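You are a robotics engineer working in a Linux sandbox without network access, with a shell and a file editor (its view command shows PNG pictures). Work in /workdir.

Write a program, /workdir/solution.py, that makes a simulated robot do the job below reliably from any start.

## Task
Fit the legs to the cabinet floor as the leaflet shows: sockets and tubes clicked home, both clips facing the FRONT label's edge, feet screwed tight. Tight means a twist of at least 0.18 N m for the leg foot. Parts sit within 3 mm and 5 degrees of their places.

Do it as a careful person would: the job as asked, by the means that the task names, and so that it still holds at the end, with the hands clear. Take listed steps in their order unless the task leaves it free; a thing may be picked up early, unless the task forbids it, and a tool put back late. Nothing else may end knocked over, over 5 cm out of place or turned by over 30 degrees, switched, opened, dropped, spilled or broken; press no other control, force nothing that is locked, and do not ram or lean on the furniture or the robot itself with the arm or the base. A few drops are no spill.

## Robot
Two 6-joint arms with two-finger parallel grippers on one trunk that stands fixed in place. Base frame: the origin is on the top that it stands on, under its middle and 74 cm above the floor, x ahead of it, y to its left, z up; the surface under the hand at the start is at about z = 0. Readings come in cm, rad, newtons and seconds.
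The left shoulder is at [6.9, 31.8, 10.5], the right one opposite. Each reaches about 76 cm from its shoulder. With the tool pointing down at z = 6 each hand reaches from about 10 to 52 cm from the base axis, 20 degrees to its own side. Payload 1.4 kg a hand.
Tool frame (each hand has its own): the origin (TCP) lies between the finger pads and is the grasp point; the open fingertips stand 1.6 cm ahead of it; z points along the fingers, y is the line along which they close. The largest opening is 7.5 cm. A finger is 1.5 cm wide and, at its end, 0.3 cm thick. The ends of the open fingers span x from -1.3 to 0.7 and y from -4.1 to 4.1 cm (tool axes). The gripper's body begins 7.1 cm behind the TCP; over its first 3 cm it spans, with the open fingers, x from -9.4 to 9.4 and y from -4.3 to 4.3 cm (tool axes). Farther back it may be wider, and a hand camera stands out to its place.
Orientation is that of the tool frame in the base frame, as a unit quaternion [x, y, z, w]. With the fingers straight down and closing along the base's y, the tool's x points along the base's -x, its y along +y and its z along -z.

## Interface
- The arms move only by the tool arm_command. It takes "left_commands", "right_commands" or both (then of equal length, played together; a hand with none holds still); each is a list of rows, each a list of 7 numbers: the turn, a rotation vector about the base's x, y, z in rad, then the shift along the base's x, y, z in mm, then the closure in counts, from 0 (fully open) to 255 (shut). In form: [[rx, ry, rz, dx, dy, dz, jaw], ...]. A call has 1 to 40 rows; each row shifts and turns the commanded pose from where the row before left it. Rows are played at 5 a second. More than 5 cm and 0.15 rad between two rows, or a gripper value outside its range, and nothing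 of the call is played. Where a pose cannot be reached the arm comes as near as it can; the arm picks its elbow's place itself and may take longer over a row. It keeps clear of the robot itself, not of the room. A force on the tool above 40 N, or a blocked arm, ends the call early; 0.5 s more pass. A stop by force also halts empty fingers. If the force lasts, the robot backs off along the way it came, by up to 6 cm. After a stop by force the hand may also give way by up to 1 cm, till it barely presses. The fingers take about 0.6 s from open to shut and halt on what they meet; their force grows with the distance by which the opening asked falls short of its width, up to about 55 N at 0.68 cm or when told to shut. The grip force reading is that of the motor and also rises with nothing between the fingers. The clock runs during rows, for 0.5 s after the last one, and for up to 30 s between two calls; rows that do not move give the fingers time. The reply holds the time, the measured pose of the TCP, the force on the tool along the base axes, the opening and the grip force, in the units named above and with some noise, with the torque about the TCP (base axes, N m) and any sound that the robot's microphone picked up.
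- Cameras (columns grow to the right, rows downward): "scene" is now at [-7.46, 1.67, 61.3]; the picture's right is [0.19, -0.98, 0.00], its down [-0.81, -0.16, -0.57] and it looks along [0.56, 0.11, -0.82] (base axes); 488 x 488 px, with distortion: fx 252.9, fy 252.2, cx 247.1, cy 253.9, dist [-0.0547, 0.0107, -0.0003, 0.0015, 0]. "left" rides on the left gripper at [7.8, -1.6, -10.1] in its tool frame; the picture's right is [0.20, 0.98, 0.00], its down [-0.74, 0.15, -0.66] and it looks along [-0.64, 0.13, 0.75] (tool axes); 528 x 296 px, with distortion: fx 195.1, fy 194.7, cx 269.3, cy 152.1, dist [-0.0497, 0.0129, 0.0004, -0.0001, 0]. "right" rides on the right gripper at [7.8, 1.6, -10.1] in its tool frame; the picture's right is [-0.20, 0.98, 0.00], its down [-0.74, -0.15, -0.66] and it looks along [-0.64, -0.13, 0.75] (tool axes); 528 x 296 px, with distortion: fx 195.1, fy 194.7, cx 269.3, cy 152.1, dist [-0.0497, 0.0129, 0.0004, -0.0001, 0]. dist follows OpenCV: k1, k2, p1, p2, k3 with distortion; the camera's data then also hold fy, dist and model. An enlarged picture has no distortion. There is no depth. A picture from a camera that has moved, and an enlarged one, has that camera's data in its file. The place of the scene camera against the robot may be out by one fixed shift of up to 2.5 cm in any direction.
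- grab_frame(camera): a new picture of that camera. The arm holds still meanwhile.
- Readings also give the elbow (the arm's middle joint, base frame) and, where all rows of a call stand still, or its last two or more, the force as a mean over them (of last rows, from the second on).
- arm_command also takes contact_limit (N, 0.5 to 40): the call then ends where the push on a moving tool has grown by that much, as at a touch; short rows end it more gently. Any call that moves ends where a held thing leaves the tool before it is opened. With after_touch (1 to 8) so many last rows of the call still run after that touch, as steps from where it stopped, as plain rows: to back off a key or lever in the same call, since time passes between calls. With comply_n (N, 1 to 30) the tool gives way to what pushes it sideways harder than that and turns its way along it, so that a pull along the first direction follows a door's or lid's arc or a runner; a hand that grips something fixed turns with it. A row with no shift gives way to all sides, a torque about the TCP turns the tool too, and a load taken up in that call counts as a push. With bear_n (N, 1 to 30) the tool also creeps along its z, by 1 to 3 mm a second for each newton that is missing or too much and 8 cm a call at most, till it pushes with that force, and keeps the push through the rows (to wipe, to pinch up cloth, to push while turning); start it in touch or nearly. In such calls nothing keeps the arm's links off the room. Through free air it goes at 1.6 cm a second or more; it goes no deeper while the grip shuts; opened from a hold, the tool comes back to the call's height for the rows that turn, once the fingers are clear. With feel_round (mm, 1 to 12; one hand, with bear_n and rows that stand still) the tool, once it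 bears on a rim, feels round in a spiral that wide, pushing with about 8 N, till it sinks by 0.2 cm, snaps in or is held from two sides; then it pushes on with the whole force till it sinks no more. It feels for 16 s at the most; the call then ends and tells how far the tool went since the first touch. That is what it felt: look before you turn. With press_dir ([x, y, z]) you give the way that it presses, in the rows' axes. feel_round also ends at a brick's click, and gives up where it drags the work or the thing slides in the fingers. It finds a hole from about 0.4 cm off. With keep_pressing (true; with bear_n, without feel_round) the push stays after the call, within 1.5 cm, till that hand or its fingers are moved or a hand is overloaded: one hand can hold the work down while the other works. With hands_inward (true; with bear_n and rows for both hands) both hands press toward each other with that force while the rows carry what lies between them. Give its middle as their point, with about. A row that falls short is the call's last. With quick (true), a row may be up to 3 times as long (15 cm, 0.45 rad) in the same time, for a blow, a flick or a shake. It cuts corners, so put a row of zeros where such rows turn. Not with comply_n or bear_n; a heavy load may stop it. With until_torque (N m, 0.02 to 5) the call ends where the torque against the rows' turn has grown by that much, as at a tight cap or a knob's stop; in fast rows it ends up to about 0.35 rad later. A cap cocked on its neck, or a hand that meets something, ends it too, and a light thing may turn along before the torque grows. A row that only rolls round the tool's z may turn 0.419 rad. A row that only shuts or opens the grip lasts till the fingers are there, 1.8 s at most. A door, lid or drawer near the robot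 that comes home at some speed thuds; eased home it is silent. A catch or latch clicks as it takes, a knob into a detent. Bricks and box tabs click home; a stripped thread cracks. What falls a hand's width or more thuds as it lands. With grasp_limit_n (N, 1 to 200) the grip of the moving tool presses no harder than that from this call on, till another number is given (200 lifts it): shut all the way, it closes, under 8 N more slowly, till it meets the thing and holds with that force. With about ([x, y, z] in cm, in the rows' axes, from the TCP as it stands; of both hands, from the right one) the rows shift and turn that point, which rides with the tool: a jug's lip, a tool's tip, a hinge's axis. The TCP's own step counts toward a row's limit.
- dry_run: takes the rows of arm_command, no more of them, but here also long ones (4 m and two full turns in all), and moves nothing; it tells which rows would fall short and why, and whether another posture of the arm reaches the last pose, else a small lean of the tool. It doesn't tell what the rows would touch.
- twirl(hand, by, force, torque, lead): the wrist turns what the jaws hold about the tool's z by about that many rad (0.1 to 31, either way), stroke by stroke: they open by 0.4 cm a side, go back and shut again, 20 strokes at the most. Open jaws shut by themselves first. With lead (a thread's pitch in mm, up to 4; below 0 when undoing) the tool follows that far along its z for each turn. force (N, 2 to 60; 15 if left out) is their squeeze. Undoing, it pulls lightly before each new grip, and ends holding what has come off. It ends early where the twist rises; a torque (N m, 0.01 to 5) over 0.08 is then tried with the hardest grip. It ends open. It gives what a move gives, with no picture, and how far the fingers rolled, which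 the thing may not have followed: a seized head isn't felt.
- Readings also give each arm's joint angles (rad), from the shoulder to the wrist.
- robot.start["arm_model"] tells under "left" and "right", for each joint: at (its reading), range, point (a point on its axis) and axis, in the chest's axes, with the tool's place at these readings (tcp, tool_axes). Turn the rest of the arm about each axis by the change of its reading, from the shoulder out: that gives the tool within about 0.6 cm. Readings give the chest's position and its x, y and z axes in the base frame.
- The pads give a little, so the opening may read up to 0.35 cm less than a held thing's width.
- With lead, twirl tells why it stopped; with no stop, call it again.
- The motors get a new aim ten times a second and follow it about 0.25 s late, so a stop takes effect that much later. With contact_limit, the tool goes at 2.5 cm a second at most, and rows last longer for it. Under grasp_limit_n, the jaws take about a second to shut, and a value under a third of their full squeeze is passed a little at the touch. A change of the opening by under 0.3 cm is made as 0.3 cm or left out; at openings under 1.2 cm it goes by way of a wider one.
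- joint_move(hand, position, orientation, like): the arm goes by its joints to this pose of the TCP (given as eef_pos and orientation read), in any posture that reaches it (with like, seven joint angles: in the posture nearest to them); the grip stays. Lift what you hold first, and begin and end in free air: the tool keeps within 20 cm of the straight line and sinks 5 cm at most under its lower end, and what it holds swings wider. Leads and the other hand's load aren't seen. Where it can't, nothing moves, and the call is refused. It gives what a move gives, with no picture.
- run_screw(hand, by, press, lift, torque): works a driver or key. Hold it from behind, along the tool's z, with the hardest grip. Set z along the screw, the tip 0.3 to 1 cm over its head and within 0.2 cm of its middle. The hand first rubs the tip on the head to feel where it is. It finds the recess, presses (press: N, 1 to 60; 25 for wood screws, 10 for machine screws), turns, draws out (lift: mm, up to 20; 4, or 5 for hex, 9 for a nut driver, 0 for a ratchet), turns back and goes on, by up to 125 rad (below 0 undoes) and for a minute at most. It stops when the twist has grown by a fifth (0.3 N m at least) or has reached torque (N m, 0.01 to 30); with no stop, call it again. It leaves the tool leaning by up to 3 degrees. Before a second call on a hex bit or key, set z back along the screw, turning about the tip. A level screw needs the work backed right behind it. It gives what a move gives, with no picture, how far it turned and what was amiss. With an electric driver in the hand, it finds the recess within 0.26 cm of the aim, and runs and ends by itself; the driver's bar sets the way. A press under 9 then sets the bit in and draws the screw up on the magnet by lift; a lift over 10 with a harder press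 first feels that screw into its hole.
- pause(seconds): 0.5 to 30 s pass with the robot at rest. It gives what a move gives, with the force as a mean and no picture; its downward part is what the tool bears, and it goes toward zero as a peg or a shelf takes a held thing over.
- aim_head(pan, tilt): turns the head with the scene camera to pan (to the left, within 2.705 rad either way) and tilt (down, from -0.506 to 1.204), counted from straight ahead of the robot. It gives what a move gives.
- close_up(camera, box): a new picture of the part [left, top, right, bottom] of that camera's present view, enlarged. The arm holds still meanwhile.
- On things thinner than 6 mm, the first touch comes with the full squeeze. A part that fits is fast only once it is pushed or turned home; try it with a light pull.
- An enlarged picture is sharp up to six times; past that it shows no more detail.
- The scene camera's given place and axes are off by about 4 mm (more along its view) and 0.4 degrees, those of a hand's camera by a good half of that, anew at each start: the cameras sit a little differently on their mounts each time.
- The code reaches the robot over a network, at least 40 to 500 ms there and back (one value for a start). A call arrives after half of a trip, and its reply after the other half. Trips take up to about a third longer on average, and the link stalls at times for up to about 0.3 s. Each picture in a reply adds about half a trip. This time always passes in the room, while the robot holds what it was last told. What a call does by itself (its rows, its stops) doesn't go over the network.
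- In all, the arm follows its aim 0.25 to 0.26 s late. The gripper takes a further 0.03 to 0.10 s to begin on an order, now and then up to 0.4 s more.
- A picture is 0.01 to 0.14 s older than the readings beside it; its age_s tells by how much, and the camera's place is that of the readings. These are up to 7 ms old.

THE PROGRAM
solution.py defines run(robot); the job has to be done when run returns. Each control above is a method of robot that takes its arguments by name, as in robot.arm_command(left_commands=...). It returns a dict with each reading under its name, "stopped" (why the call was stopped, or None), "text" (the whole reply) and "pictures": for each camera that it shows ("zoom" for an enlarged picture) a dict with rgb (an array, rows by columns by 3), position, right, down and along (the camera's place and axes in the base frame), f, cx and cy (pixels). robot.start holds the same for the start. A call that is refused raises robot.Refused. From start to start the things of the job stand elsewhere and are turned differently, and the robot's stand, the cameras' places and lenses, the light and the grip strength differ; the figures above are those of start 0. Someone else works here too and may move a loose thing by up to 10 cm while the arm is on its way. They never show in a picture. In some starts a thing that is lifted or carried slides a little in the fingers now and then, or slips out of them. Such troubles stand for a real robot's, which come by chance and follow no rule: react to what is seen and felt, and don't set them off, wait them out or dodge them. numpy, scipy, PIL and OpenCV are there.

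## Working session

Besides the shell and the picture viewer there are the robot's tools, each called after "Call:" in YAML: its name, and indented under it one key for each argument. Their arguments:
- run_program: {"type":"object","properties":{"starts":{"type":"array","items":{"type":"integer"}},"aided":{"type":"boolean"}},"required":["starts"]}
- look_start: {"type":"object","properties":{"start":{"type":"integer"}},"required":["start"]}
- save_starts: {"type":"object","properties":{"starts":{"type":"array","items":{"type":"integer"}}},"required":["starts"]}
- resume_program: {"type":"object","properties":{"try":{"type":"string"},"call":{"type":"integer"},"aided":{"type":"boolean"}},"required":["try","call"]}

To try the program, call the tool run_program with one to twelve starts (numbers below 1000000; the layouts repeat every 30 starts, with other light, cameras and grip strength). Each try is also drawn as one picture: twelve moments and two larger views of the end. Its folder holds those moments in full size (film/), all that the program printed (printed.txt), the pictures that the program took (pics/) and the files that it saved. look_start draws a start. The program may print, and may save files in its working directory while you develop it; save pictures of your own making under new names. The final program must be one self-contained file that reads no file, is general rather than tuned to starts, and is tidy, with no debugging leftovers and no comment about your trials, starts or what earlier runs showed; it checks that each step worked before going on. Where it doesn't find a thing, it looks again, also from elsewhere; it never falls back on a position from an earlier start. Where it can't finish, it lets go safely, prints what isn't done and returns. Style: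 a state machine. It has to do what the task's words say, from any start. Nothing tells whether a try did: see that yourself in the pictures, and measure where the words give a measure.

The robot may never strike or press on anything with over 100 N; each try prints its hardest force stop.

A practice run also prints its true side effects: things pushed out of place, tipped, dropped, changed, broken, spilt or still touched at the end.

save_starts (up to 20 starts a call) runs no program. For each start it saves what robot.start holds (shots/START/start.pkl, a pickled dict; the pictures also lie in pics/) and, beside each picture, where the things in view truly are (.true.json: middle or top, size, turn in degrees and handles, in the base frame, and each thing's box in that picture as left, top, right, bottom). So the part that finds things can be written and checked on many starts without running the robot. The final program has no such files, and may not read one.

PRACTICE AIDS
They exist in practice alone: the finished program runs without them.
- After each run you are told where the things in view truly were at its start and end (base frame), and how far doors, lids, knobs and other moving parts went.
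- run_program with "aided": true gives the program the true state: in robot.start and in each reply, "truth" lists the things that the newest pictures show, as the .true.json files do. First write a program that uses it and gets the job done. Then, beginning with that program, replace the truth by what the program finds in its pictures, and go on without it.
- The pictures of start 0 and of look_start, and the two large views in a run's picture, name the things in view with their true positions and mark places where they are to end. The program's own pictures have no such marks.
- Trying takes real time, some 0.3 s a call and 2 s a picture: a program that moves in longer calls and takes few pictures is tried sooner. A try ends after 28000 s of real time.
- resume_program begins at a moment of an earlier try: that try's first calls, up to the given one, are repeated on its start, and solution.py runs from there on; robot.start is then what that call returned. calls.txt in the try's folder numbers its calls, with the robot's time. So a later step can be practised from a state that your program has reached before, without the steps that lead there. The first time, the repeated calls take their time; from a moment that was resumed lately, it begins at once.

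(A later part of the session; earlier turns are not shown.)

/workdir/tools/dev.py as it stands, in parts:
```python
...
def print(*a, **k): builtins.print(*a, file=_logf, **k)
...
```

View /tmp/o.png

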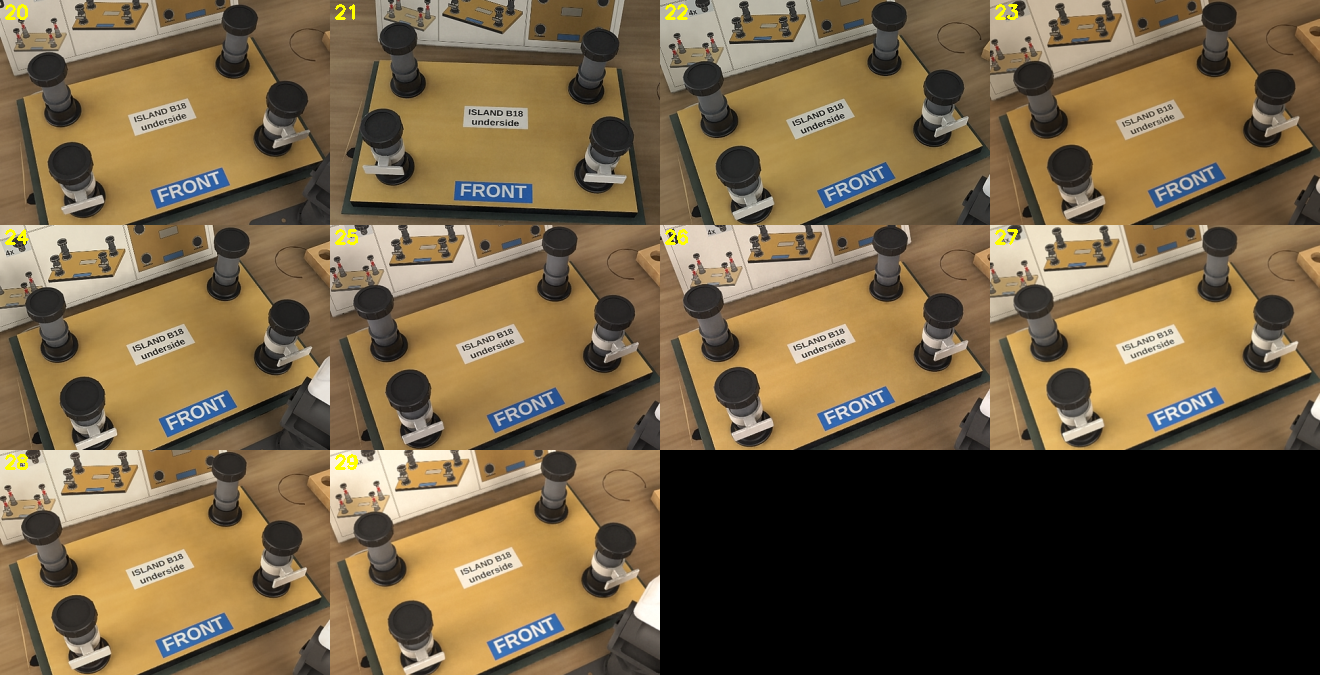

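Call:
run_program:
  starts: [300,301,302,303,304,305,306,307,308,309,310,311]
  aided: false

```text
start 300: the program ran to its end; ended at 1018 s after 647 calls; force stops 0; side effects: none; picture: runs/056_start300/film.png
truly, at the start (base frame, cm): cabinet floor middle [32.0, 21.0, 1.1], turned -90.0 degrees; toe kick clip middle [51.9, 47.6, 0.9], turned -55.0 degrees; toe kick clip middle [54.1, 59.2, 0.9], turned 138.0 degrees; leg socket middle [19.4, 50.9, 1.9], turned 71.0 degrees; leg tube middle [14.5, 5.3, 2.1], turned 108.0 degrees; leg foot middle [26.4, -33.5, 2.3], turned 7.0 degrees; leg socket middle [27.1, 64.6, 1.9], turned -88.0 degrees; leg tube middle [32.5, -7.3, 4.4], turned -105.0 degrees; leg foot middle [11.2, -13.7, 2.3], turned 25.0 degrees; leg socket middle [32.8, 47.3, 1.9], turned -88.0 degrees; leg tube middle [39.4, -4.9, 4.4], turned -99.0 degrees; leg foot middle [53.2, -10.2, 2.3], turned 92.0 degrees; leg socket middle [30.7, 55.7, 1.9], turned -69.0 degrees; leg tube middle [45.8, -4.8, 4.4], turned -89.0 degrees; leg foot middle [54.5, -21.9, 2.3], turned 148.0 degrees; foot holder middle [34.5, -18.5, 1.1], turned -90.0 degrees
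truly, at the end (base frame, cm): cabinet floor middle [31.9, 21.0, 1.1], turned -90.0 degrees; toe kick clip middle [23.8, 6.5, 7.7], turned -90.0 degrees; toe kick clip middle [23.7, 35.5, 7.7], turned -90.0 degrees; leg socket middle [24.4, 35.5, 3.0], turned 73.0 degrees; leg tube middle [40.0, 6.5, 6.8], turned 151.0 degrees; leg foot middle [24.5, 6.5, 10.9], turned 80.0 degrees; leg socket middle [40.0, 6.5, 3.0], turned -178.0 degrees; leg tube middle [24.4, 35.5, 6.8], turned -75.0 degrees; leg foot middle [24.4, 35.5, 10.9], turned 131.0 degrees; leg socket middle [39.9, 35.5, 3.0], turned -58.0 degrees; leg tube middle [39.9, 35.5, 6.8], turned -10.0 degrees; leg foot middle [39.9, 35.5, 10.9], turned 138.0 degrees; leg socket middle [24.5, 6.5, 3.0], turned -112.0 degrees; leg tube middle [24.5, 6.5, 6.8], turned -104.0 degrees; leg foot middle [40.0, 6.5, 10.9], turned 161.0 degrees; polishing cloth middle [12.6, -70.1, 0.0], its own corners [[-4.0, -55.4, 0.1], [-2.1, -85.6, 0.1], [28.2, -84.3, 0.1], [26.3, -54.1, 0.1]], 100% lying open
Done: all four legs are fitted.

start 301: the program ran to its end; ended at 991 s after 560 calls; force stops 0; side effects: none; picture: runs/056_start301/film.png
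truly, at the start (base frame, cm): cabinet floor middle [32.0, -19.0, 1.1], turned -90.0 degrees; toe kick clip middle [42.4, 10.3, 0.9], turned 61.0 degrees; toe kick clip middle [53.5, 19.7, 0.9], turned -142.0 degrees; leg socket middle [15.9, 11.9, 1.9], turned 129.0 degrees; leg tube middle [24.1, -47.1, 4.4], turned -77.0 degrees; leg foot middle [18.2, -64.0, 2.3], turned 167.0 degrees; leg socket middle [19.9, 23.3, 1.9], turned -104.0 degrees; leg tube middle [32.4, -45.6, 4.4], turned -110.0 degrees; leg foot middle [38.6, -73.5, 2.3], turned 11.0 degrees; leg socket middle [27.1, 9.1, 1.9], turned -85.0 degrees; leg tube middle [39.5, -47.2, 4.4], turned -90.0 degrees; leg foot middle [57.5, -56.6, 2.3], turned -163.0 degrees; leg socket middle [30.2, 21.9, 1.9], turned -117.0 degrees; leg tube middle [51.8, -45.4, 4.4], turned -80.0 degrees; leg foot middle [8.7, -44.2, 2.3], turned -53.0 degrees; foot holder middle [34.5, -58.5, 1.1], turned -90.0 degrees
truly, at the end (base frame, cm): cabinet floor middle [31.9, -19.0, 1.1], turned -90.0 degrees; toe kick clip middle [23.7, -33.5, 7.7], turned -89.0 degrees; toe kick clip middle [23.7, -4.4, 7.7], turned -90.0 degrees; leg socket middle [39.9, -33.5, 3.0], turned 39.0 degrees; leg tube middle [24.4, -4.5, 6.8], turned 27.0 degrees; leg foot middle [24.4, -4.5, 10.9], turned -59.0 degrees; leg socket middle [39.9, -4.5, 3.0], turned 75.0 degrees; leg tube middle [24.4, -33.5, 6.8], turned -111.0 degrees; leg foot middle [24.4, -33.5, 10.9], turned 40.0 degrees; leg socket middle [24.4, -33.5, 3.0], turned 170.0 degrees; leg tube middle [39.9, -33.5, 6.8], turned -60.0 degrees; leg foot middle [39.9, -4.5, 10.9], turned -104.0 degrees; leg socket middle [24.4, -4.5, 3.0], turned -118.0 degrees; leg tube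 middle [39.9, -4.5, 6.8], turned -21.0 degrees; leg foot middle [39.9, -33.5, 10.9], turned -83.0 degrees; foot holder middle [34.5, -58.5, 1.1], turned -90.0 degrees
Done: all four legs are fitted.

start 302: the program ran to its end; ended at 1073 s after 664 calls; force stops 0; side effects: none; picture: runs/056_start302/film.png
truly, at the start (base frame, cm): cabinet floor middle [32.0, -19.0, 1.1], turned -90.0 degrees; toe kick clip middle [46.9, 7.9, 0.9], turned -84.0 degrees; toe kick clip middle [33.7, 11.4, 0.9], turned -148.0 degrees; leg socket middle [13.3, 9.1, 1.9], turned -4.0 degrees; leg tube middle [23.8, -46.2, 4.4], turned -84.0 degrees; leg foot middle [23.1, -70.6, 2.3], turned 13.0 degrees; leg socket middle [15.0, 19.6, 1.9], turned -115.0 degrees; leg tube middle [31.8, -45.9, 4.4], turned -95.0 degrees; leg foot middle [52.1, -70.6, 2.3], turned -129.0 degrees; leg socket middle [24.4, 9.1, 1.9], turned -17.0 degrees; leg tube middle [40.0, -44.0, 2.1], turned 26.0 degrees; leg foot middle [61.4, -51.7, 2.3], turned 11.0 degrees; leg socket middle [29.1, 22.0, 1.9], turned -76.0 degrees; leg tube middle [49.8, -45.6, 4.4], turned -83.0 degrees; leg foot middle [20.7, -59.0, 2.3], turned 74.0 degrees; foot holder middle [34.5, -58.5, 1.1], turned -90.0 degrees
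truly, at the end (base frame, cm): cabinet floor middle [31.9, -19.0, 1.1], turned -90.0 degrees; toe kick clip middle [23.6, -33.4, 7.7], turned -90.0 degrees; toe kick clip middle [23.6, -4.5, 7.7], turned -90.0 degrees; leg socket middle [24.4, -33.5, 3.0], turned -51.0 degrees; leg tube middle [24.4, -4.5, 6.8], turned 5.0 degrees; leg foot middle [24.4, -4.5, 10.9], turned 131.0 degrees; leg socket middle [39.9, -4.5, 3.0], turned -12.0 degrees; leg tube middle [39.9, -33.5, 6.8], turned -66.0 degrees; leg foot middle [39.9, -4.5, 10.9], turned -56.0 degrees; leg socket middle [39.9, -33.5, 3.0], turned -92.0 degrees; leg tube middle [39.9, -4.5, 6.8], turned -60.0 degrees; leg foot middle [24.4, -33.5, 10.9], turned 9.0 degrees; leg socket middle [24.4, -4.5, 3.0], turned -123.0 degrees; leg tube middle [24.4, -33.5, 6.8], turned -25.0 degrees; leg foot middle [39.9, -33.5, 10.9], turned 132.0 degrees; foot holder middle [34.5, -58.5, 1.1], turned -90.0 degrees
Setback: the right arm was stopped: stopped in row 6 (right hand): the held thing left the tool; the commanded pose is now the measured one
Done: all four legs are fitted.

start 303: the program ran to its end; ended at 988 s after 594 calls; force stops 0; side effects: none; picture: runs/056_start303/film.png
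truly, at the start (base frame, cm): cabinet floor middle [32.0, -19.0, 1.1], turned -90.0 degrees; toe kick clip middle [44.4, 10.1, 0.9], turned 40.0 degrees; toe kick clip middle [53.9, 18.0, 0.9], turned -170.0 degrees; leg socket middle [18.5, 8.4, 1.9], turned -102.0 degrees; leg tube middle [24.8, -45.8, 4.4], turned -86.0 degrees; leg foot middle [10.5, -47.8, 2.3], turned 24.0 degrees; leg socket middle [24.2, 18.6, 1.9], turned -157.0 degrees; leg tube middle [32.6, -44.6, 4.4], turned -97.0 degrees; leg foot middle [50.6, -57.8, 2.3], turned 69.0 degrees; leg socket middle [30.0, 9.1, 1.9], turned -90.0 degrees; leg tube middle [39.0, -45.7, 4.4], turned -87.0 degrees; leg foot middle [22.6, -63.9, 2.3], turned 124.0 degrees; leg socket middle [36.1, 18.7, 1.9], turned -90.0 degrees; leg tube middle [50.8, -45.9, 2.1], turned 100.0 degrees; leg foot middle [50.2, -69.9, 2.3], turned 161.0 degrees; foot holder middle [34.5, -58.5, 1.1], turned -90.0 degrees
truly, at the end (base frame, cm): cabinet floor middle [31.9, -19.0, 1.1], turned -90.0 degrees; toe kick clip middle [23.6, -33.5, 7.7], turned -90.0 degrees; toe kick clip middle [23.6, -4.5, 7.7], turned -90.0 degrees; leg socket middle [24.4, -33.5, 3.0], turned 151.0 degrees; leg tube middle [39.9, -33.5, 6.8], turned -56.0 degrees; leg foot middle [24.4, -33.5, 10.9], turned 98.0 degrees; leg socket middle [39.9, -4.5, 3.0], turned 68.0 degrees; leg tube middle [24.4, -33.5, 6.8], turned -97.0 degrees; leg foot middle [39.9, -33.5, 10.9], turned 99.0 degrees; leg socket middle [39.9, -33.5, 3.0], turned -150.0 degrees; leg tube middle [24.4, -4.5, 6.8], turned -12.0 degrees; leg foot middle [24.4, -4.5, 10.9], turned -115.0 degrees; leg socket middle [24.4, -4.5, 3.0], turned -135.0 degrees; leg tube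 middle [39.9, -4.5, 6.8], turned 143.0 degrees; leg foot middle [39.9, -4.5, 10.9], turned -124.0 degrees; foot holder middle [34.5, -58.5, 1.1], turned -90.0 degrees
Done: all four legs are fitted.

start 304: the program ran to its end; ended at 1176 s after 707 calls; force stops 0; side effects: none; picture: runs/056_start304/film.png
truly, at the start (base frame, cm): cabinet floor middle [32.0, -19.0, 1.1], turned -90.0 degrees; toe kick clip middle [50.2, 9.2, 0.9], turned -54.0 degrees; toe kick clip middle [43.3, 19.6, 0.9], turned -168.0 degrees; leg socket middle [21.3, 10.0, 1.9], turned -82.0 degrees; leg tube middle [21.8, -45.5, 2.1], turned 116.0 degrees; leg foot middle [16.7, -57.5, 2.3], turned -114.0 degrees; leg socket middle [25.1, 21.9, 1.9], turned -91.0 degrees; leg tube middle [30.9, -45.1, 4.4], turned -86.0 degrees; leg foot middle [50.8, -56.9, 2.3], turned 10.0 degrees; leg socket middle [34.3, 9.8, 1.9], turned 99.0 degrees; leg tube middle [39.0, -45.6, 4.4], turned -77.0 degrees; leg foot middle [12.4, -68.4, 2.3], turned -75.0 degrees; leg socket middle [33.1, 21.8, 1.9], turned 102.0 degrees; leg tube middle [47.8, -46.0, 2.1], turned -170.0 degrees; leg foot middle [39.9, -73.6, 2.3], turned -50.0 degrees; foot holder middle [34.5, -58.5, 1.1], turned -90.0 degrees
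truly, at the end (base frame, cm): cabinet floor middle [31.9, -19.0, 1.1], turned -90.0 degrees; toe kick clip middle [23.6, -4.5, 7.7], turned -90.0 degrees; toe kick clip middle [23.7, -33.5, 7.7], turned -90.0 degrees; leg socket middle [40.0, -33.5, 3.0], turned -156.0 degrees; leg tube middle [24.5, -33.5, 6.8], turned 117.0 degrees; leg foot middle [24.4, -4.5, 10.9], turned 6.0 degrees; leg socket middle [39.9, -4.5, 3.0], turned 133.0 degrees; leg tube middle [40.0, -33.5, 6.8], turned -56.0 degrees; leg foot middle [40.0, -33.5, 10.9], turned 40.0 degrees; leg socket middle [24.5, -33.5, 3.0], turned -142.0 degrees; leg tube middle [24.4, -4.5, 6.8], turned -2.0 degrees; leg foot middle [24.5, -33.5, 10.9], turned -1.0 degrees; leg socket middle [24.4, -4.5, 3.0], turned 57.0 degrees; leg tube middle [39.9, -4.5, 6.8], turned 149.0 degrees; leg foot middle [39.9, -4.5, 10.9], turned 23.0 degrees; foot holder middle [34.5, -58.5, 1.1], turned -90.0 degrees
Done: all four legs are fitted.

start 305: the program ran to its end; ended at 1137 s after 580 calls; force stops 0; side effects: none; picture: runs/056_start305/film.png
truly, at the start (base frame, cm): cabinet floor middle [32.0, -19.0, 1.1], turned -90.0 degrees; toe kick clip middle [44.4, 11.4, 0.9], turned -35.0 degrees; toe kick clip middle [49.3, 21.2, 0.9], turned -65.0 degrees; leg socket middle [24.5, 7.8, 1.9], turned -97.0 degrees; leg tube middle [16.8, -45.4, 4.4], turned -101.0 degrees; leg foot middle [58.0, -46.1, 2.3], turned -97.0 degrees; leg socket middle [14.8, 14.1, 1.9], turned -83.0 degrees; leg tube middle [31.5, -45.7, 4.4], turned -94.0 degrees; leg foot middle [9.6, -54.9, 2.3], turned -157.0 degrees; leg socket middle [35.0, 10.9, 1.9], turned -96.0 degrees; leg tube middle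 [38.6, -46.8, 2.1], turned 137.0 degrees; leg foot middle [18.7, -71.5, 2.3], turned 71.0 degrees; leg socket middle [24.2, 20.3, 1.9], turned -76.0 degrees; leg tube middle [47.0, -48.3, 4.4], turned -75.0 degrees; leg foot middle [50.5, -66.8, 2.3], turned -150.0 degrees; foot holder middle [34.5, -58.5, 1.1], turned -90.0 degrees
truly, at the end (base frame, cm): cabinet floor middle [31.8, -19.0, 1.1], turned -90.0 degrees; toe kick clip middle [23.6, -33.6, 7.7], turned -88.0 degrees; toe kick clip middle [23.6, -4.4, 7.7], turned -92.0 degrees; leg socket middle [24.4, -33.5, 3.0], turned 159.0 degrees; leg tube middle [24.3, -4.5, 6.8], turned 5.0 degrees; leg foot middle [24.3, -4.5, 10.9], turned -21.0 degrees; leg socket middle [39.9, -33.5, 3.0], turned -172.0 degrees; leg tube middle [39.9, -33.5, 6.8], turned -64.0 degrees; leg foot middle [24.4, -33.5, 10.9], turned -81.0 degrees; leg socket middle [24.3, -4.5, 3.0], turned -125.0 degrees; leg tube middle [39.8, -4.5, 6.8], turned 146.0 degrees; leg foot middle [39.9, -33.5, 10.9], turned 131.0 degrees; leg socket middle [39.8, -4.5, 3.0], turned 150.0 degrees; leg tube middle [24.4, -33.5, 6.8], turned -105.0 degrees; leg foot middle [39.8, -4.5, 10.9], turned -74.0 degrees; foot holder middle [34.5, -58.5, 1.1], turned -90.0 degrees
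Done: all four legs are fitted.

start 306: the program ran to its end; ended at 961 s after 581 calls; force stops 0; side effects: none; picture: runs/056_start306/film.png
truly, at the start (base frame, cm): cabinet floor middle [32.0, -19.0, 1.1], turned -90.0 degrees; toe kick clip middle [45.4, 9.1, 0.9], turned -55.0 degrees; toe kick clip middle [54.3, 11.3, 0.9], turned 89.0 degrees; leg socket middle [20.1, 11.2, 1.9], turned -82.0 degrees; leg tube middle [22.6, -45.3, 4.4], turned -86.0 degrees; leg foot middle [20.9, -52.4, 2.3], turned 18.0 degrees; leg socket middle [21.9, 23.0, 1.9], turned -67.0 degrees; leg tube middle [30.8, -44.7, 4.4], turned -99.0 degrees; leg foot middle [53.7, -53.7, 2.3], turned 24.0 degrees; leg socket middle [36.4, 8.2, 1.9], turned -102.0 degrees; leg tube middle [37.2, -47.3, 4.4], turned -93.0 degrees; leg foot middle [12.1, -62.9, 2.3], turned 64.0 degrees; leg socket middle [35.4, 17.0, 1.9], turned -67.0 degrees; leg tube middle [49.5, -44.3, 4.4], turned -72.0 degrees; leg foot middle [58.1, -63.4, 2.3], turned 135.0 degrees; foot holder middle [34.5, -58.5, 1.1], turned -90.0 degrees
truly, at the end (base frame, cm): cabinet floor middle [32.0, -19.0, 1.1], turned -90.0 degrees; toe kick clip middle [23.7, -4.5, 7.7], turned -90.0 degrees; toe kick clip middle [23.7, -33.5, 7.7], turned -90.0 degrees; leg socket middle [39.9, -33.5, 3.0], turned -157.0 degrees; leg tube middle [39.9, -33.5, 6.8], turned -55.0 degrees; leg foot middle [24.4, -33.5, 10.9], turned 63.0 degrees; leg socket middle [40.0, -4.5, 3.0], turned 22.0 degrees; leg tube middle [24.5, -4.5, 6.8], turned -8.0 degrees; leg foot middle [39.9, -33.5, 10.9], turned 40.0 degrees; leg socket middle [24.4, -33.5, 3.0], turned 153.0 degrees; leg tube middle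 [24.4, -33.5, 6.8], turned -93.0 degrees; leg foot middle [24.5, -4.5, 10.9], turned -160.0 degrees; leg socket middle [24.5, -4.5, 3.0], turned -98.0 degrees; leg tube middle [40.0, -4.5, 6.8], turned -58.0 degrees; leg foot middle [40.0, -4.5, 10.9], turned -151.0 degrees; foot holder middle [34.5, -58.5, 1.1], turned -90.0 degrees
Done: all four legs are fitted.

start 307: the program ran to its end; ended at 977 s after 601 calls; force stops 0; side effects: none; picture: runs/056_start307/film.png
truly, at the start (base frame, cm): cabinet floor middle [27.0, -19.0, 1.1], turned -90.0 degrees; toe kick clip middle [46.6, 9.1, 0.9], turned -44.0 degrees; toe kick clip middle [38.9, 25.0, 0.9], turned -131.0 degrees; leg socket middle [18.2, 11.1, 1.9], turned -82.0 degrees; leg tube middle [20.2, -46.5, 4.4], turned -89.0 degrees; leg socket middle [13.1, 19.3, 1.9], turned 78.0 degrees; leg tube middle [27.6, -47.9, 4.4], turned -90.0 degrees; leg foot middle [11.9, -50.7, 2.3], turned -79.0 degrees; leg socket middle [31.3, 9.0, 1.9], turned -96.0 degrees; leg tube middle [35.3, -45.2, 4.4], turned -91.0 degrees; leg foot middle [1.1, -57.1, 2.3], turned -17.0 degrees; leg socket middle [26.6, 25.4, 1.9], turned 149.0 degrees; leg tube middle [41.0, -45.8, 4.4], turned -90.0 degrees; leg foot middle [42.5, -54.0, 2.3], turned -118.0 degrees; foot holder middle [29.5, -58.5, 1.1], turned -90.0 degrees; leg leaflet middle [54.6, -23.3, 13.3], turned -89.0 degrees
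truly, at the end (base frame, cm): cabinet floor middle [26.9, -19.0, 1.1], turned -90.0 degrees; toe kick clip middle [18.6, -4.5, 7.7], turned -90.0 degrees; toe kick clip middle [18.7, -33.5, 7.7], turned -90.0 degrees; leg socket middle [19.4, -33.5, 3.0], turned 69.0 degrees; leg tube middle [19.4, -33.5, 6.8], turned -105.0 degrees; leg foot middle [34.9, -4.5, 10.9], turned 124.0 degrees; leg socket middle [19.4, -4.5, 3.0], turned 64.0 degrees; leg tube middle [19.4, -4.5, 6.8], turned 14.0 degrees; leg foot middle [19.4, -4.5, 10.9], turned 56.0 degrees; leg socket middle [34.9, -33.5, 3.0], turned -156.0 degrees; leg tube middle [34.9, -33.5, 6.8], turned -76.0 degrees; leg foot middle [34.9, -33.5, 10.9], turned 72.0 degrees; leg socket middle [34.9, -4.5, 3.0], turned 75.0 degrees; leg tube middle [34.9, -4.5, 6.8], turned -15.0 degrees; leg foot middle [19.4, -33.5, 10.9], turned -119.0 degrees; foot holder middle [29.5, -58.5, 1.1], turned -90.0 degrees
Setback: the back left socket did not go in
Done: all four legs are fitted.

start 308: the program ran to its end; ended at 1217 s after 595 calls; force stops 0; side effects: none; picture: runs/056_start308/film.png
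truly, at the start (base frame, cm): cabinet floor middle [32.0, -19.0, 1.1], turned -90.0 degrees; toe kick clip middle [52.8, 9.5, 0.9], turned -60.0 degrees; toe kick clip middle [57.7, 19.0, 0.9], turned -112.0 degrees; leg socket middle [26.4, 8.7, 1.9], turned -125.0 degrees; leg tube middle [19.0, -44.4, 4.4], turned -99.0 degrees; leg foot middle [12.1, -52.1, 2.3], turned -39.0 degrees; leg socket middle [25.8, 21.1, 1.9], turned -126.0 degrees; leg tube middle [27.5, -45.1, 4.4], turned -105.0 degrees; leg foot middle [53.6, -58.1, 2.3], turned 124.0 degrees; leg socket middle [35.6, 10.6, 1.9], turned -104.0 degrees; leg tube middle [38.4, -46.6, 4.4], turned -90.0 degrees; leg foot middle [39.0, -54.0, 3.3], turned -90.0 degrees; leg socket middle [34.8, 20.8, 1.9], turned -98.0 degrees; leg tube middle [49.8, -47.4, 4.4], turned -120.0 degrees; foot holder middle [34.5, -58.5, 1.1], turned -90.0 degrees
truly, at the end (base frame, cm): cabinet floor middle [31.9, -19.0, 1.1], turned -90.0 degrees; toe kick clip middle [23.7, -4.5, 7.7], turned -91.0 degrees; toe kick clip middle [23.7, -33.5, 7.7], turned -90.0 degrees; leg socket middle [39.9, -33.5, 3.0], turned 174.0 degrees; leg tube middle [24.5, -4.5, 6.8], turned 4.0 degrees; leg foot middle [24.5, -4.5, 10.9], turned 94.0 degrees; leg socket middle [40.0, -4.5, 3.0], turned 97.0 degrees; leg tube middle [39.9, -33.5, 6.8], turned -76.0 degrees; leg foot middle [39.9, -33.5, 10.9], turned 153.0 degrees; leg socket middle [24.4, -33.5, 3.0], turned 165.0 degrees; leg tube middle [24.4, -33.5, 6.8], turned -91.0 degrees; leg foot middle [24.4, -33.5, 10.9], turned -60.0 degrees; leg socket middle [24.5, -4.5, 3.0], turned -144.0 degrees; leg tube middle [40.0, -4.5, 6.8], turned -16.0 degrees; leg foot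 middle [40.0, -4.5, 10.9], turned -8.0 degrees; foot holder middle [34.5, -58.5, 1.1], turned -90.0 degrees
Done: all four legs are fitted.

start 309: the program ran to its end; ended at 922 s after 567 calls; force stops 0; side effects: none; picture: runs/056_start309/film.png
truly, at the start (base frame, cm): cabinet floor middle [32.0, -14.0, 1.1], turned -90.0 degrees; toe kick clip middle [45.4, 14.1, 0.9], turned -55.0 degrees; toe kick clip middle [55.6, 19.0, 0.9], turned -125.0 degrees; leg socket middle [22.3, 13.8, 1.9], turned -121.0 degrees; leg tube middle [26.2, -41.9, 4.4], turned -90.0 degrees; leg socket middle [24.2, 29.7, 1.9], turned -121.0 degrees; leg tube middle [32.3, -41.4, 4.4], turned -94.0 degrees; leg foot middle [26.6, -57.7, 3.3], turned -98.0 degrees; leg socket middle [34.7, 14.8, 1.9], turned -12.0 degrees; leg tube middle [39.0, -40.8, 4.4], turned -90.0 degrees; leg foot middle [45.8, -62.1, 2.3], turned 55.0 degrees; leg socket middle [33.9, 28.3, 1.9], turned 70.0 degrees; leg tube middle [49.4, -40.4, 4.4], turned -81.0 degrees; leg foot middle [45.2, -51.7, 2.3], turned 66.0 degrees; foot holder middle [31.6, -53.9, 1.1], turned -98.0 degrees; leg leaflet middle [58.8, -12.8, 13.3], turned -92.0 degrees
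truly, at the end (base frame, cm): cabinet floor middle [31.9, -14.0, 1.1], turned -90.0 degrees; toe kick clip middle [23.6, 0.6, 7.7], turned -90.0 degrees; toe kick clip middle [23.7, -28.5, 7.7], turned -90.0 degrees; leg socket middle [39.9, -28.5, 3.0], turned 179.0 degrees; leg tube middle [24.4, -28.5, 6.8], turned -77.0 degrees; leg foot middle [24.4, 0.5, 10.9], turned 178.0 degrees; leg socket middle [24.4, 0.5, 3.0], turned 132.0 degrees; leg tube middle [39.9, -28.5, 6.8], turned -65.0 degrees; leg foot middle [39.9, -28.5, 10.9], turned -38.0 degrees; leg socket middle [24.4, -28.5, 3.0], turned 137.0 degrees; leg tube middle [24.4, 0.5, 6.8], turned -17.0 degrees; leg foot middle [39.9, 0.5, 10.9], turned 144.0 degrees; leg socket middle [39.9, 0.5, 3.0], turned 23.0 degrees; leg tube middle [39.9, 0.5, 6.8], turned 7.0 degrees; leg foot middle [24.4, -28.5, 10.9], turned 96.0 degrees; foot holder middle [31.6, -53.9, 1.1], turned -97.0 degrees
Done: all four legs are fitted.

start 310: the program ran to its end; ended at 1080 s after 634 calls; force stops 0; side effects: none; picture: runs/056_start310/film.png
truly, at the start (base frame, cm): cabinet floor middle [32.0, -9.0, 1.1], turned -90.0 degrees; toe kick clip middle [54.1, 17.5, 0.9], turned -164.0 degrees; toe kick clip middle [45.5, 20.9, 0.9], turned -107.0 degrees; leg socket middle [20.8, 19.1, 1.9], turned -77.0 degrees; leg tube middle [25.0, -36.2, 4.4], turned -89.0 degrees; leg foot middle [13.5, -20.0, 2.0], turned 30.0 degrees; leg socket middle [24.7, 32.1, 1.9], turned -67.0 degrees; leg tube middle [31.4, -36.7, 4.4], turned -103.0 degrees; leg foot middle [13.9, -42.4, 2.3], turned -116.0 degrees; leg socket middle [32.4, 20.4, 1.9], turned 173.0 degrees; leg tube middle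 [38.6, -34.2, 2.1], turned 164.0 degrees; leg foot middle [15.6, -54.4, 2.3], turned 24.0 degrees; leg socket middle [37.0, 29.1, 1.9], turned -99.0 degrees; leg tube middle [51.3, -36.9, 2.1], turned -77.0 degrees; leg foot middle [54.4, -49.1, 2.3], turned 11.0 degrees; foot holder middle [34.5, -48.5, 1.1], turned -90.0 degrees
truly, at the end (base frame, cm): cabinet floor middle [31.9, -9.0, 1.1], turned -90.0 degrees; toe kick clip middle [23.7, 5.5, 7.7], turned -91.0 degrees; toe kick clip middle [23.7, -23.5, 7.7], turned -89.0 degrees; leg socket middle [24.4, -23.5, 3.0], turned 180.0 degrees; leg tube middle [24.4, -23.5, 6.8], turned -73.0 degrees; leg foot middle [39.9, 5.5, 10.9], turned 54.0 degrees; leg socket middle [24.4, 5.5, 3.0], turned 175.0 degrees; leg tube middle [39.9, -23.5, 6.8], turned -71.0 degrees; leg foot middle [24.4, -23.5, 10.9], turned -86.0 degrees; leg socket middle [39.9, -23.5, 3.0], turned 130.0 degrees; leg tube middle [39.9, 5.5, 6.8], turned 168.0 degrees; leg foot middle [39.9, -23.5, 10.9], turned 99.0 degrees; leg socket middle [39.9, 5.5, 3.0], turned -128.0 degrees; leg tube middle [24.4, 5.5, 6.8], turned -28.0 degrees; leg foot middle [24.4, 5.5, 10.9], turned 87.0 degrees; foot holder middle [34.5, -48.5, 1.1], turned -90.0 degrees
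Done: all four legs are fitted.

start 311: the program ran to its end; ended at 968 s after 607 calls; force stops 0; side effects: none; picture: runs/056_start311/film.png
truly, at the start (base frame, cm): cabinet floor middle [32.0, -19.0, 1.1], turned -90.0 degrees; toe kick clip middle [47.8, 11.3, 0.9], turned -85.0 degrees; toe kick clip middle [56.3, 18.6, 0.9], turned -134.0 degrees; leg socket middle [13.8, 8.9, 1.9], turned -127.0 degrees; leg tube middle [25.9, -46.5, 4.4], turned -85.0 degrees; leg foot middle [11.0, -44.5, 2.3], turned -48.0 degrees; leg socket middle [24.3, 13.1, 1.9], turned -102.0 degrees; leg tube middle [32.5, -46.5, 4.4], turned -84.0 degrees; leg foot middle [12.1, -64.0, 2.3], turned 135.0 degrees; leg socket middle [33.4, 10.7, 1.9], turned 40.0 degrees; leg tube middle [39.0, -45.8, 4.4], turned -90.0 degrees; leg foot middle [36.3, -71.1, 2.3], turned 58.0 degrees; leg socket middle [31.5, 23.2, 1.9], turned -96.0 degrees; leg tube middle [49.0, -46.4, 2.1], turned 67.0 degrees; leg foot middle [49.5, -62.8, 2.3], turned 81.0 degrees; foot holder middle [34.5, -58.5, 1.1], turned -90.0 degrees
truly, at the end (base frame, cm): cabinet floor middle [31.9, -19.0, 1.1], turned -90.0 degrees; toe kick clip middle [23.7, -33.5, 7.7], turned -90.0 degrees; toe kick clip middle [23.7, -4.5, 7.7], turned -88.0 degrees; leg socket middle [39.9, -4.5, 3.0], turned -172.0 degrees; leg tube middle [24.4, -33.5, 6.8], turned -69.0 degrees; leg foot middle [39.9, -33.5, 10.9], turned -2.0 degrees; leg socket middle [39.9, -33.5, 3.0], turned -180.0 degrees; leg tube middle [24.4, -4.5, 6.8], turned -8.0 degrees; leg foot middle [24.4, -4.5, 10.9], turned -86.0 degrees; leg socket middle [24.4, -33.5, 3.0], turned 164.0 degrees; leg tube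 middle [39.9, -33.5, 6.8], turned -74.0 degrees; leg foot middle [24.4, -33.5, 10.9], turned 104.0 degrees; leg socket middle [24.4, -4.5, 3.0], turned -95.0 degrees; leg tube middle [39.9, -4.5, 6.8], turned 168.0 degrees; leg foot middle [39.9, -4.5, 10.9], turned 157.0 degrees; foot holder middle [34.5, -58.5, 1.1], turned -90.0 degrees
Setback: the front left clip has not stayed home
Done: all four legs are fitted.
```

```bash
cd /workdir && grep -n "aim_head" runs/055_start20/calls.txt | tr '\n' ';' | cut -c1-600; echo; ls runs/055_start20/pics/*.png | sed 's#.*/##' | sort -n | awk -F_ '$1>215 && $1<300' | tr '\n' ' '
```

```text
14:14 13.8 s aim_head;17:17 16.3 s aim_head;21:21 18.6 s aim_head;25:25 20.8 s aim_head;29:29 22.8 s aim_head;342:342 538.0 s aim_head;345:345 540.8 s aim_head;349:349 543.0 s aim_head;353:353 545.3 s aim_head;357:357 547.3 s aim_head;701:701 1214.2 s aim_head;

223_right.png 224_zoom.png 225_zoom.png 235_zoom.png 242_zoom.png 243_right.png 244_zoom.png 260_zoom.png 268_zoom.png 269_right.png 270_zoom.png 284_zoom.png 286_zoom.png 294_zoom.png 295_right.png 296_zoom.png 
```

```bash
cd /workdir && sed -n '322,342p' runs/055_start20/calls.txt | awk '{printf "%s:%s ",$1,$4}'; echo; python3 - <<'E'
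import cv2,glob,numpy as np,json
fs=sorted(glob.glob('runs/055_start20/pics/*.png'),key=lambda f:int(f.split('/')[-1].split('_')[0]))
k=[i for i,f in enumerate(fs) if 'scene' in f and int(f.split('/')[-1].split('_')[0])>200][0]
print([f.split('/')[-1] for f in fs[k-3:k+9]])
sel=[fs[k-1],fs[k+3],fs[k+4]]
cv2.imwrite('/tmp/o.png',np.hstack([cv2.resize(cv2.imread(f),(380,380)) for f in sel]))
E
```

```text
322:arm_command 323:arm_command 324:arm_command 325:arm_command 326:arm_command 327:arm_command 328:joint_move 329:arm_command 330:arm_command 331:arm_command 332:arm_command 333:arm_command 334:arm_command 335:arm_command 336:joint_move 337:joint_move 338:arm_command 339:joint_move 340:joint_move 341:arm_command 342:aim_head 
['345_zoom.png', '346_zoom.png', '357_zoom.png', '380_scene.png', '381_zoom.png', '383_scene.png', '384_zoom.png', '385_zoom.png', '387_scene.png', '388_zoom.png', '389_zoom.png', '391_scene.png']
```

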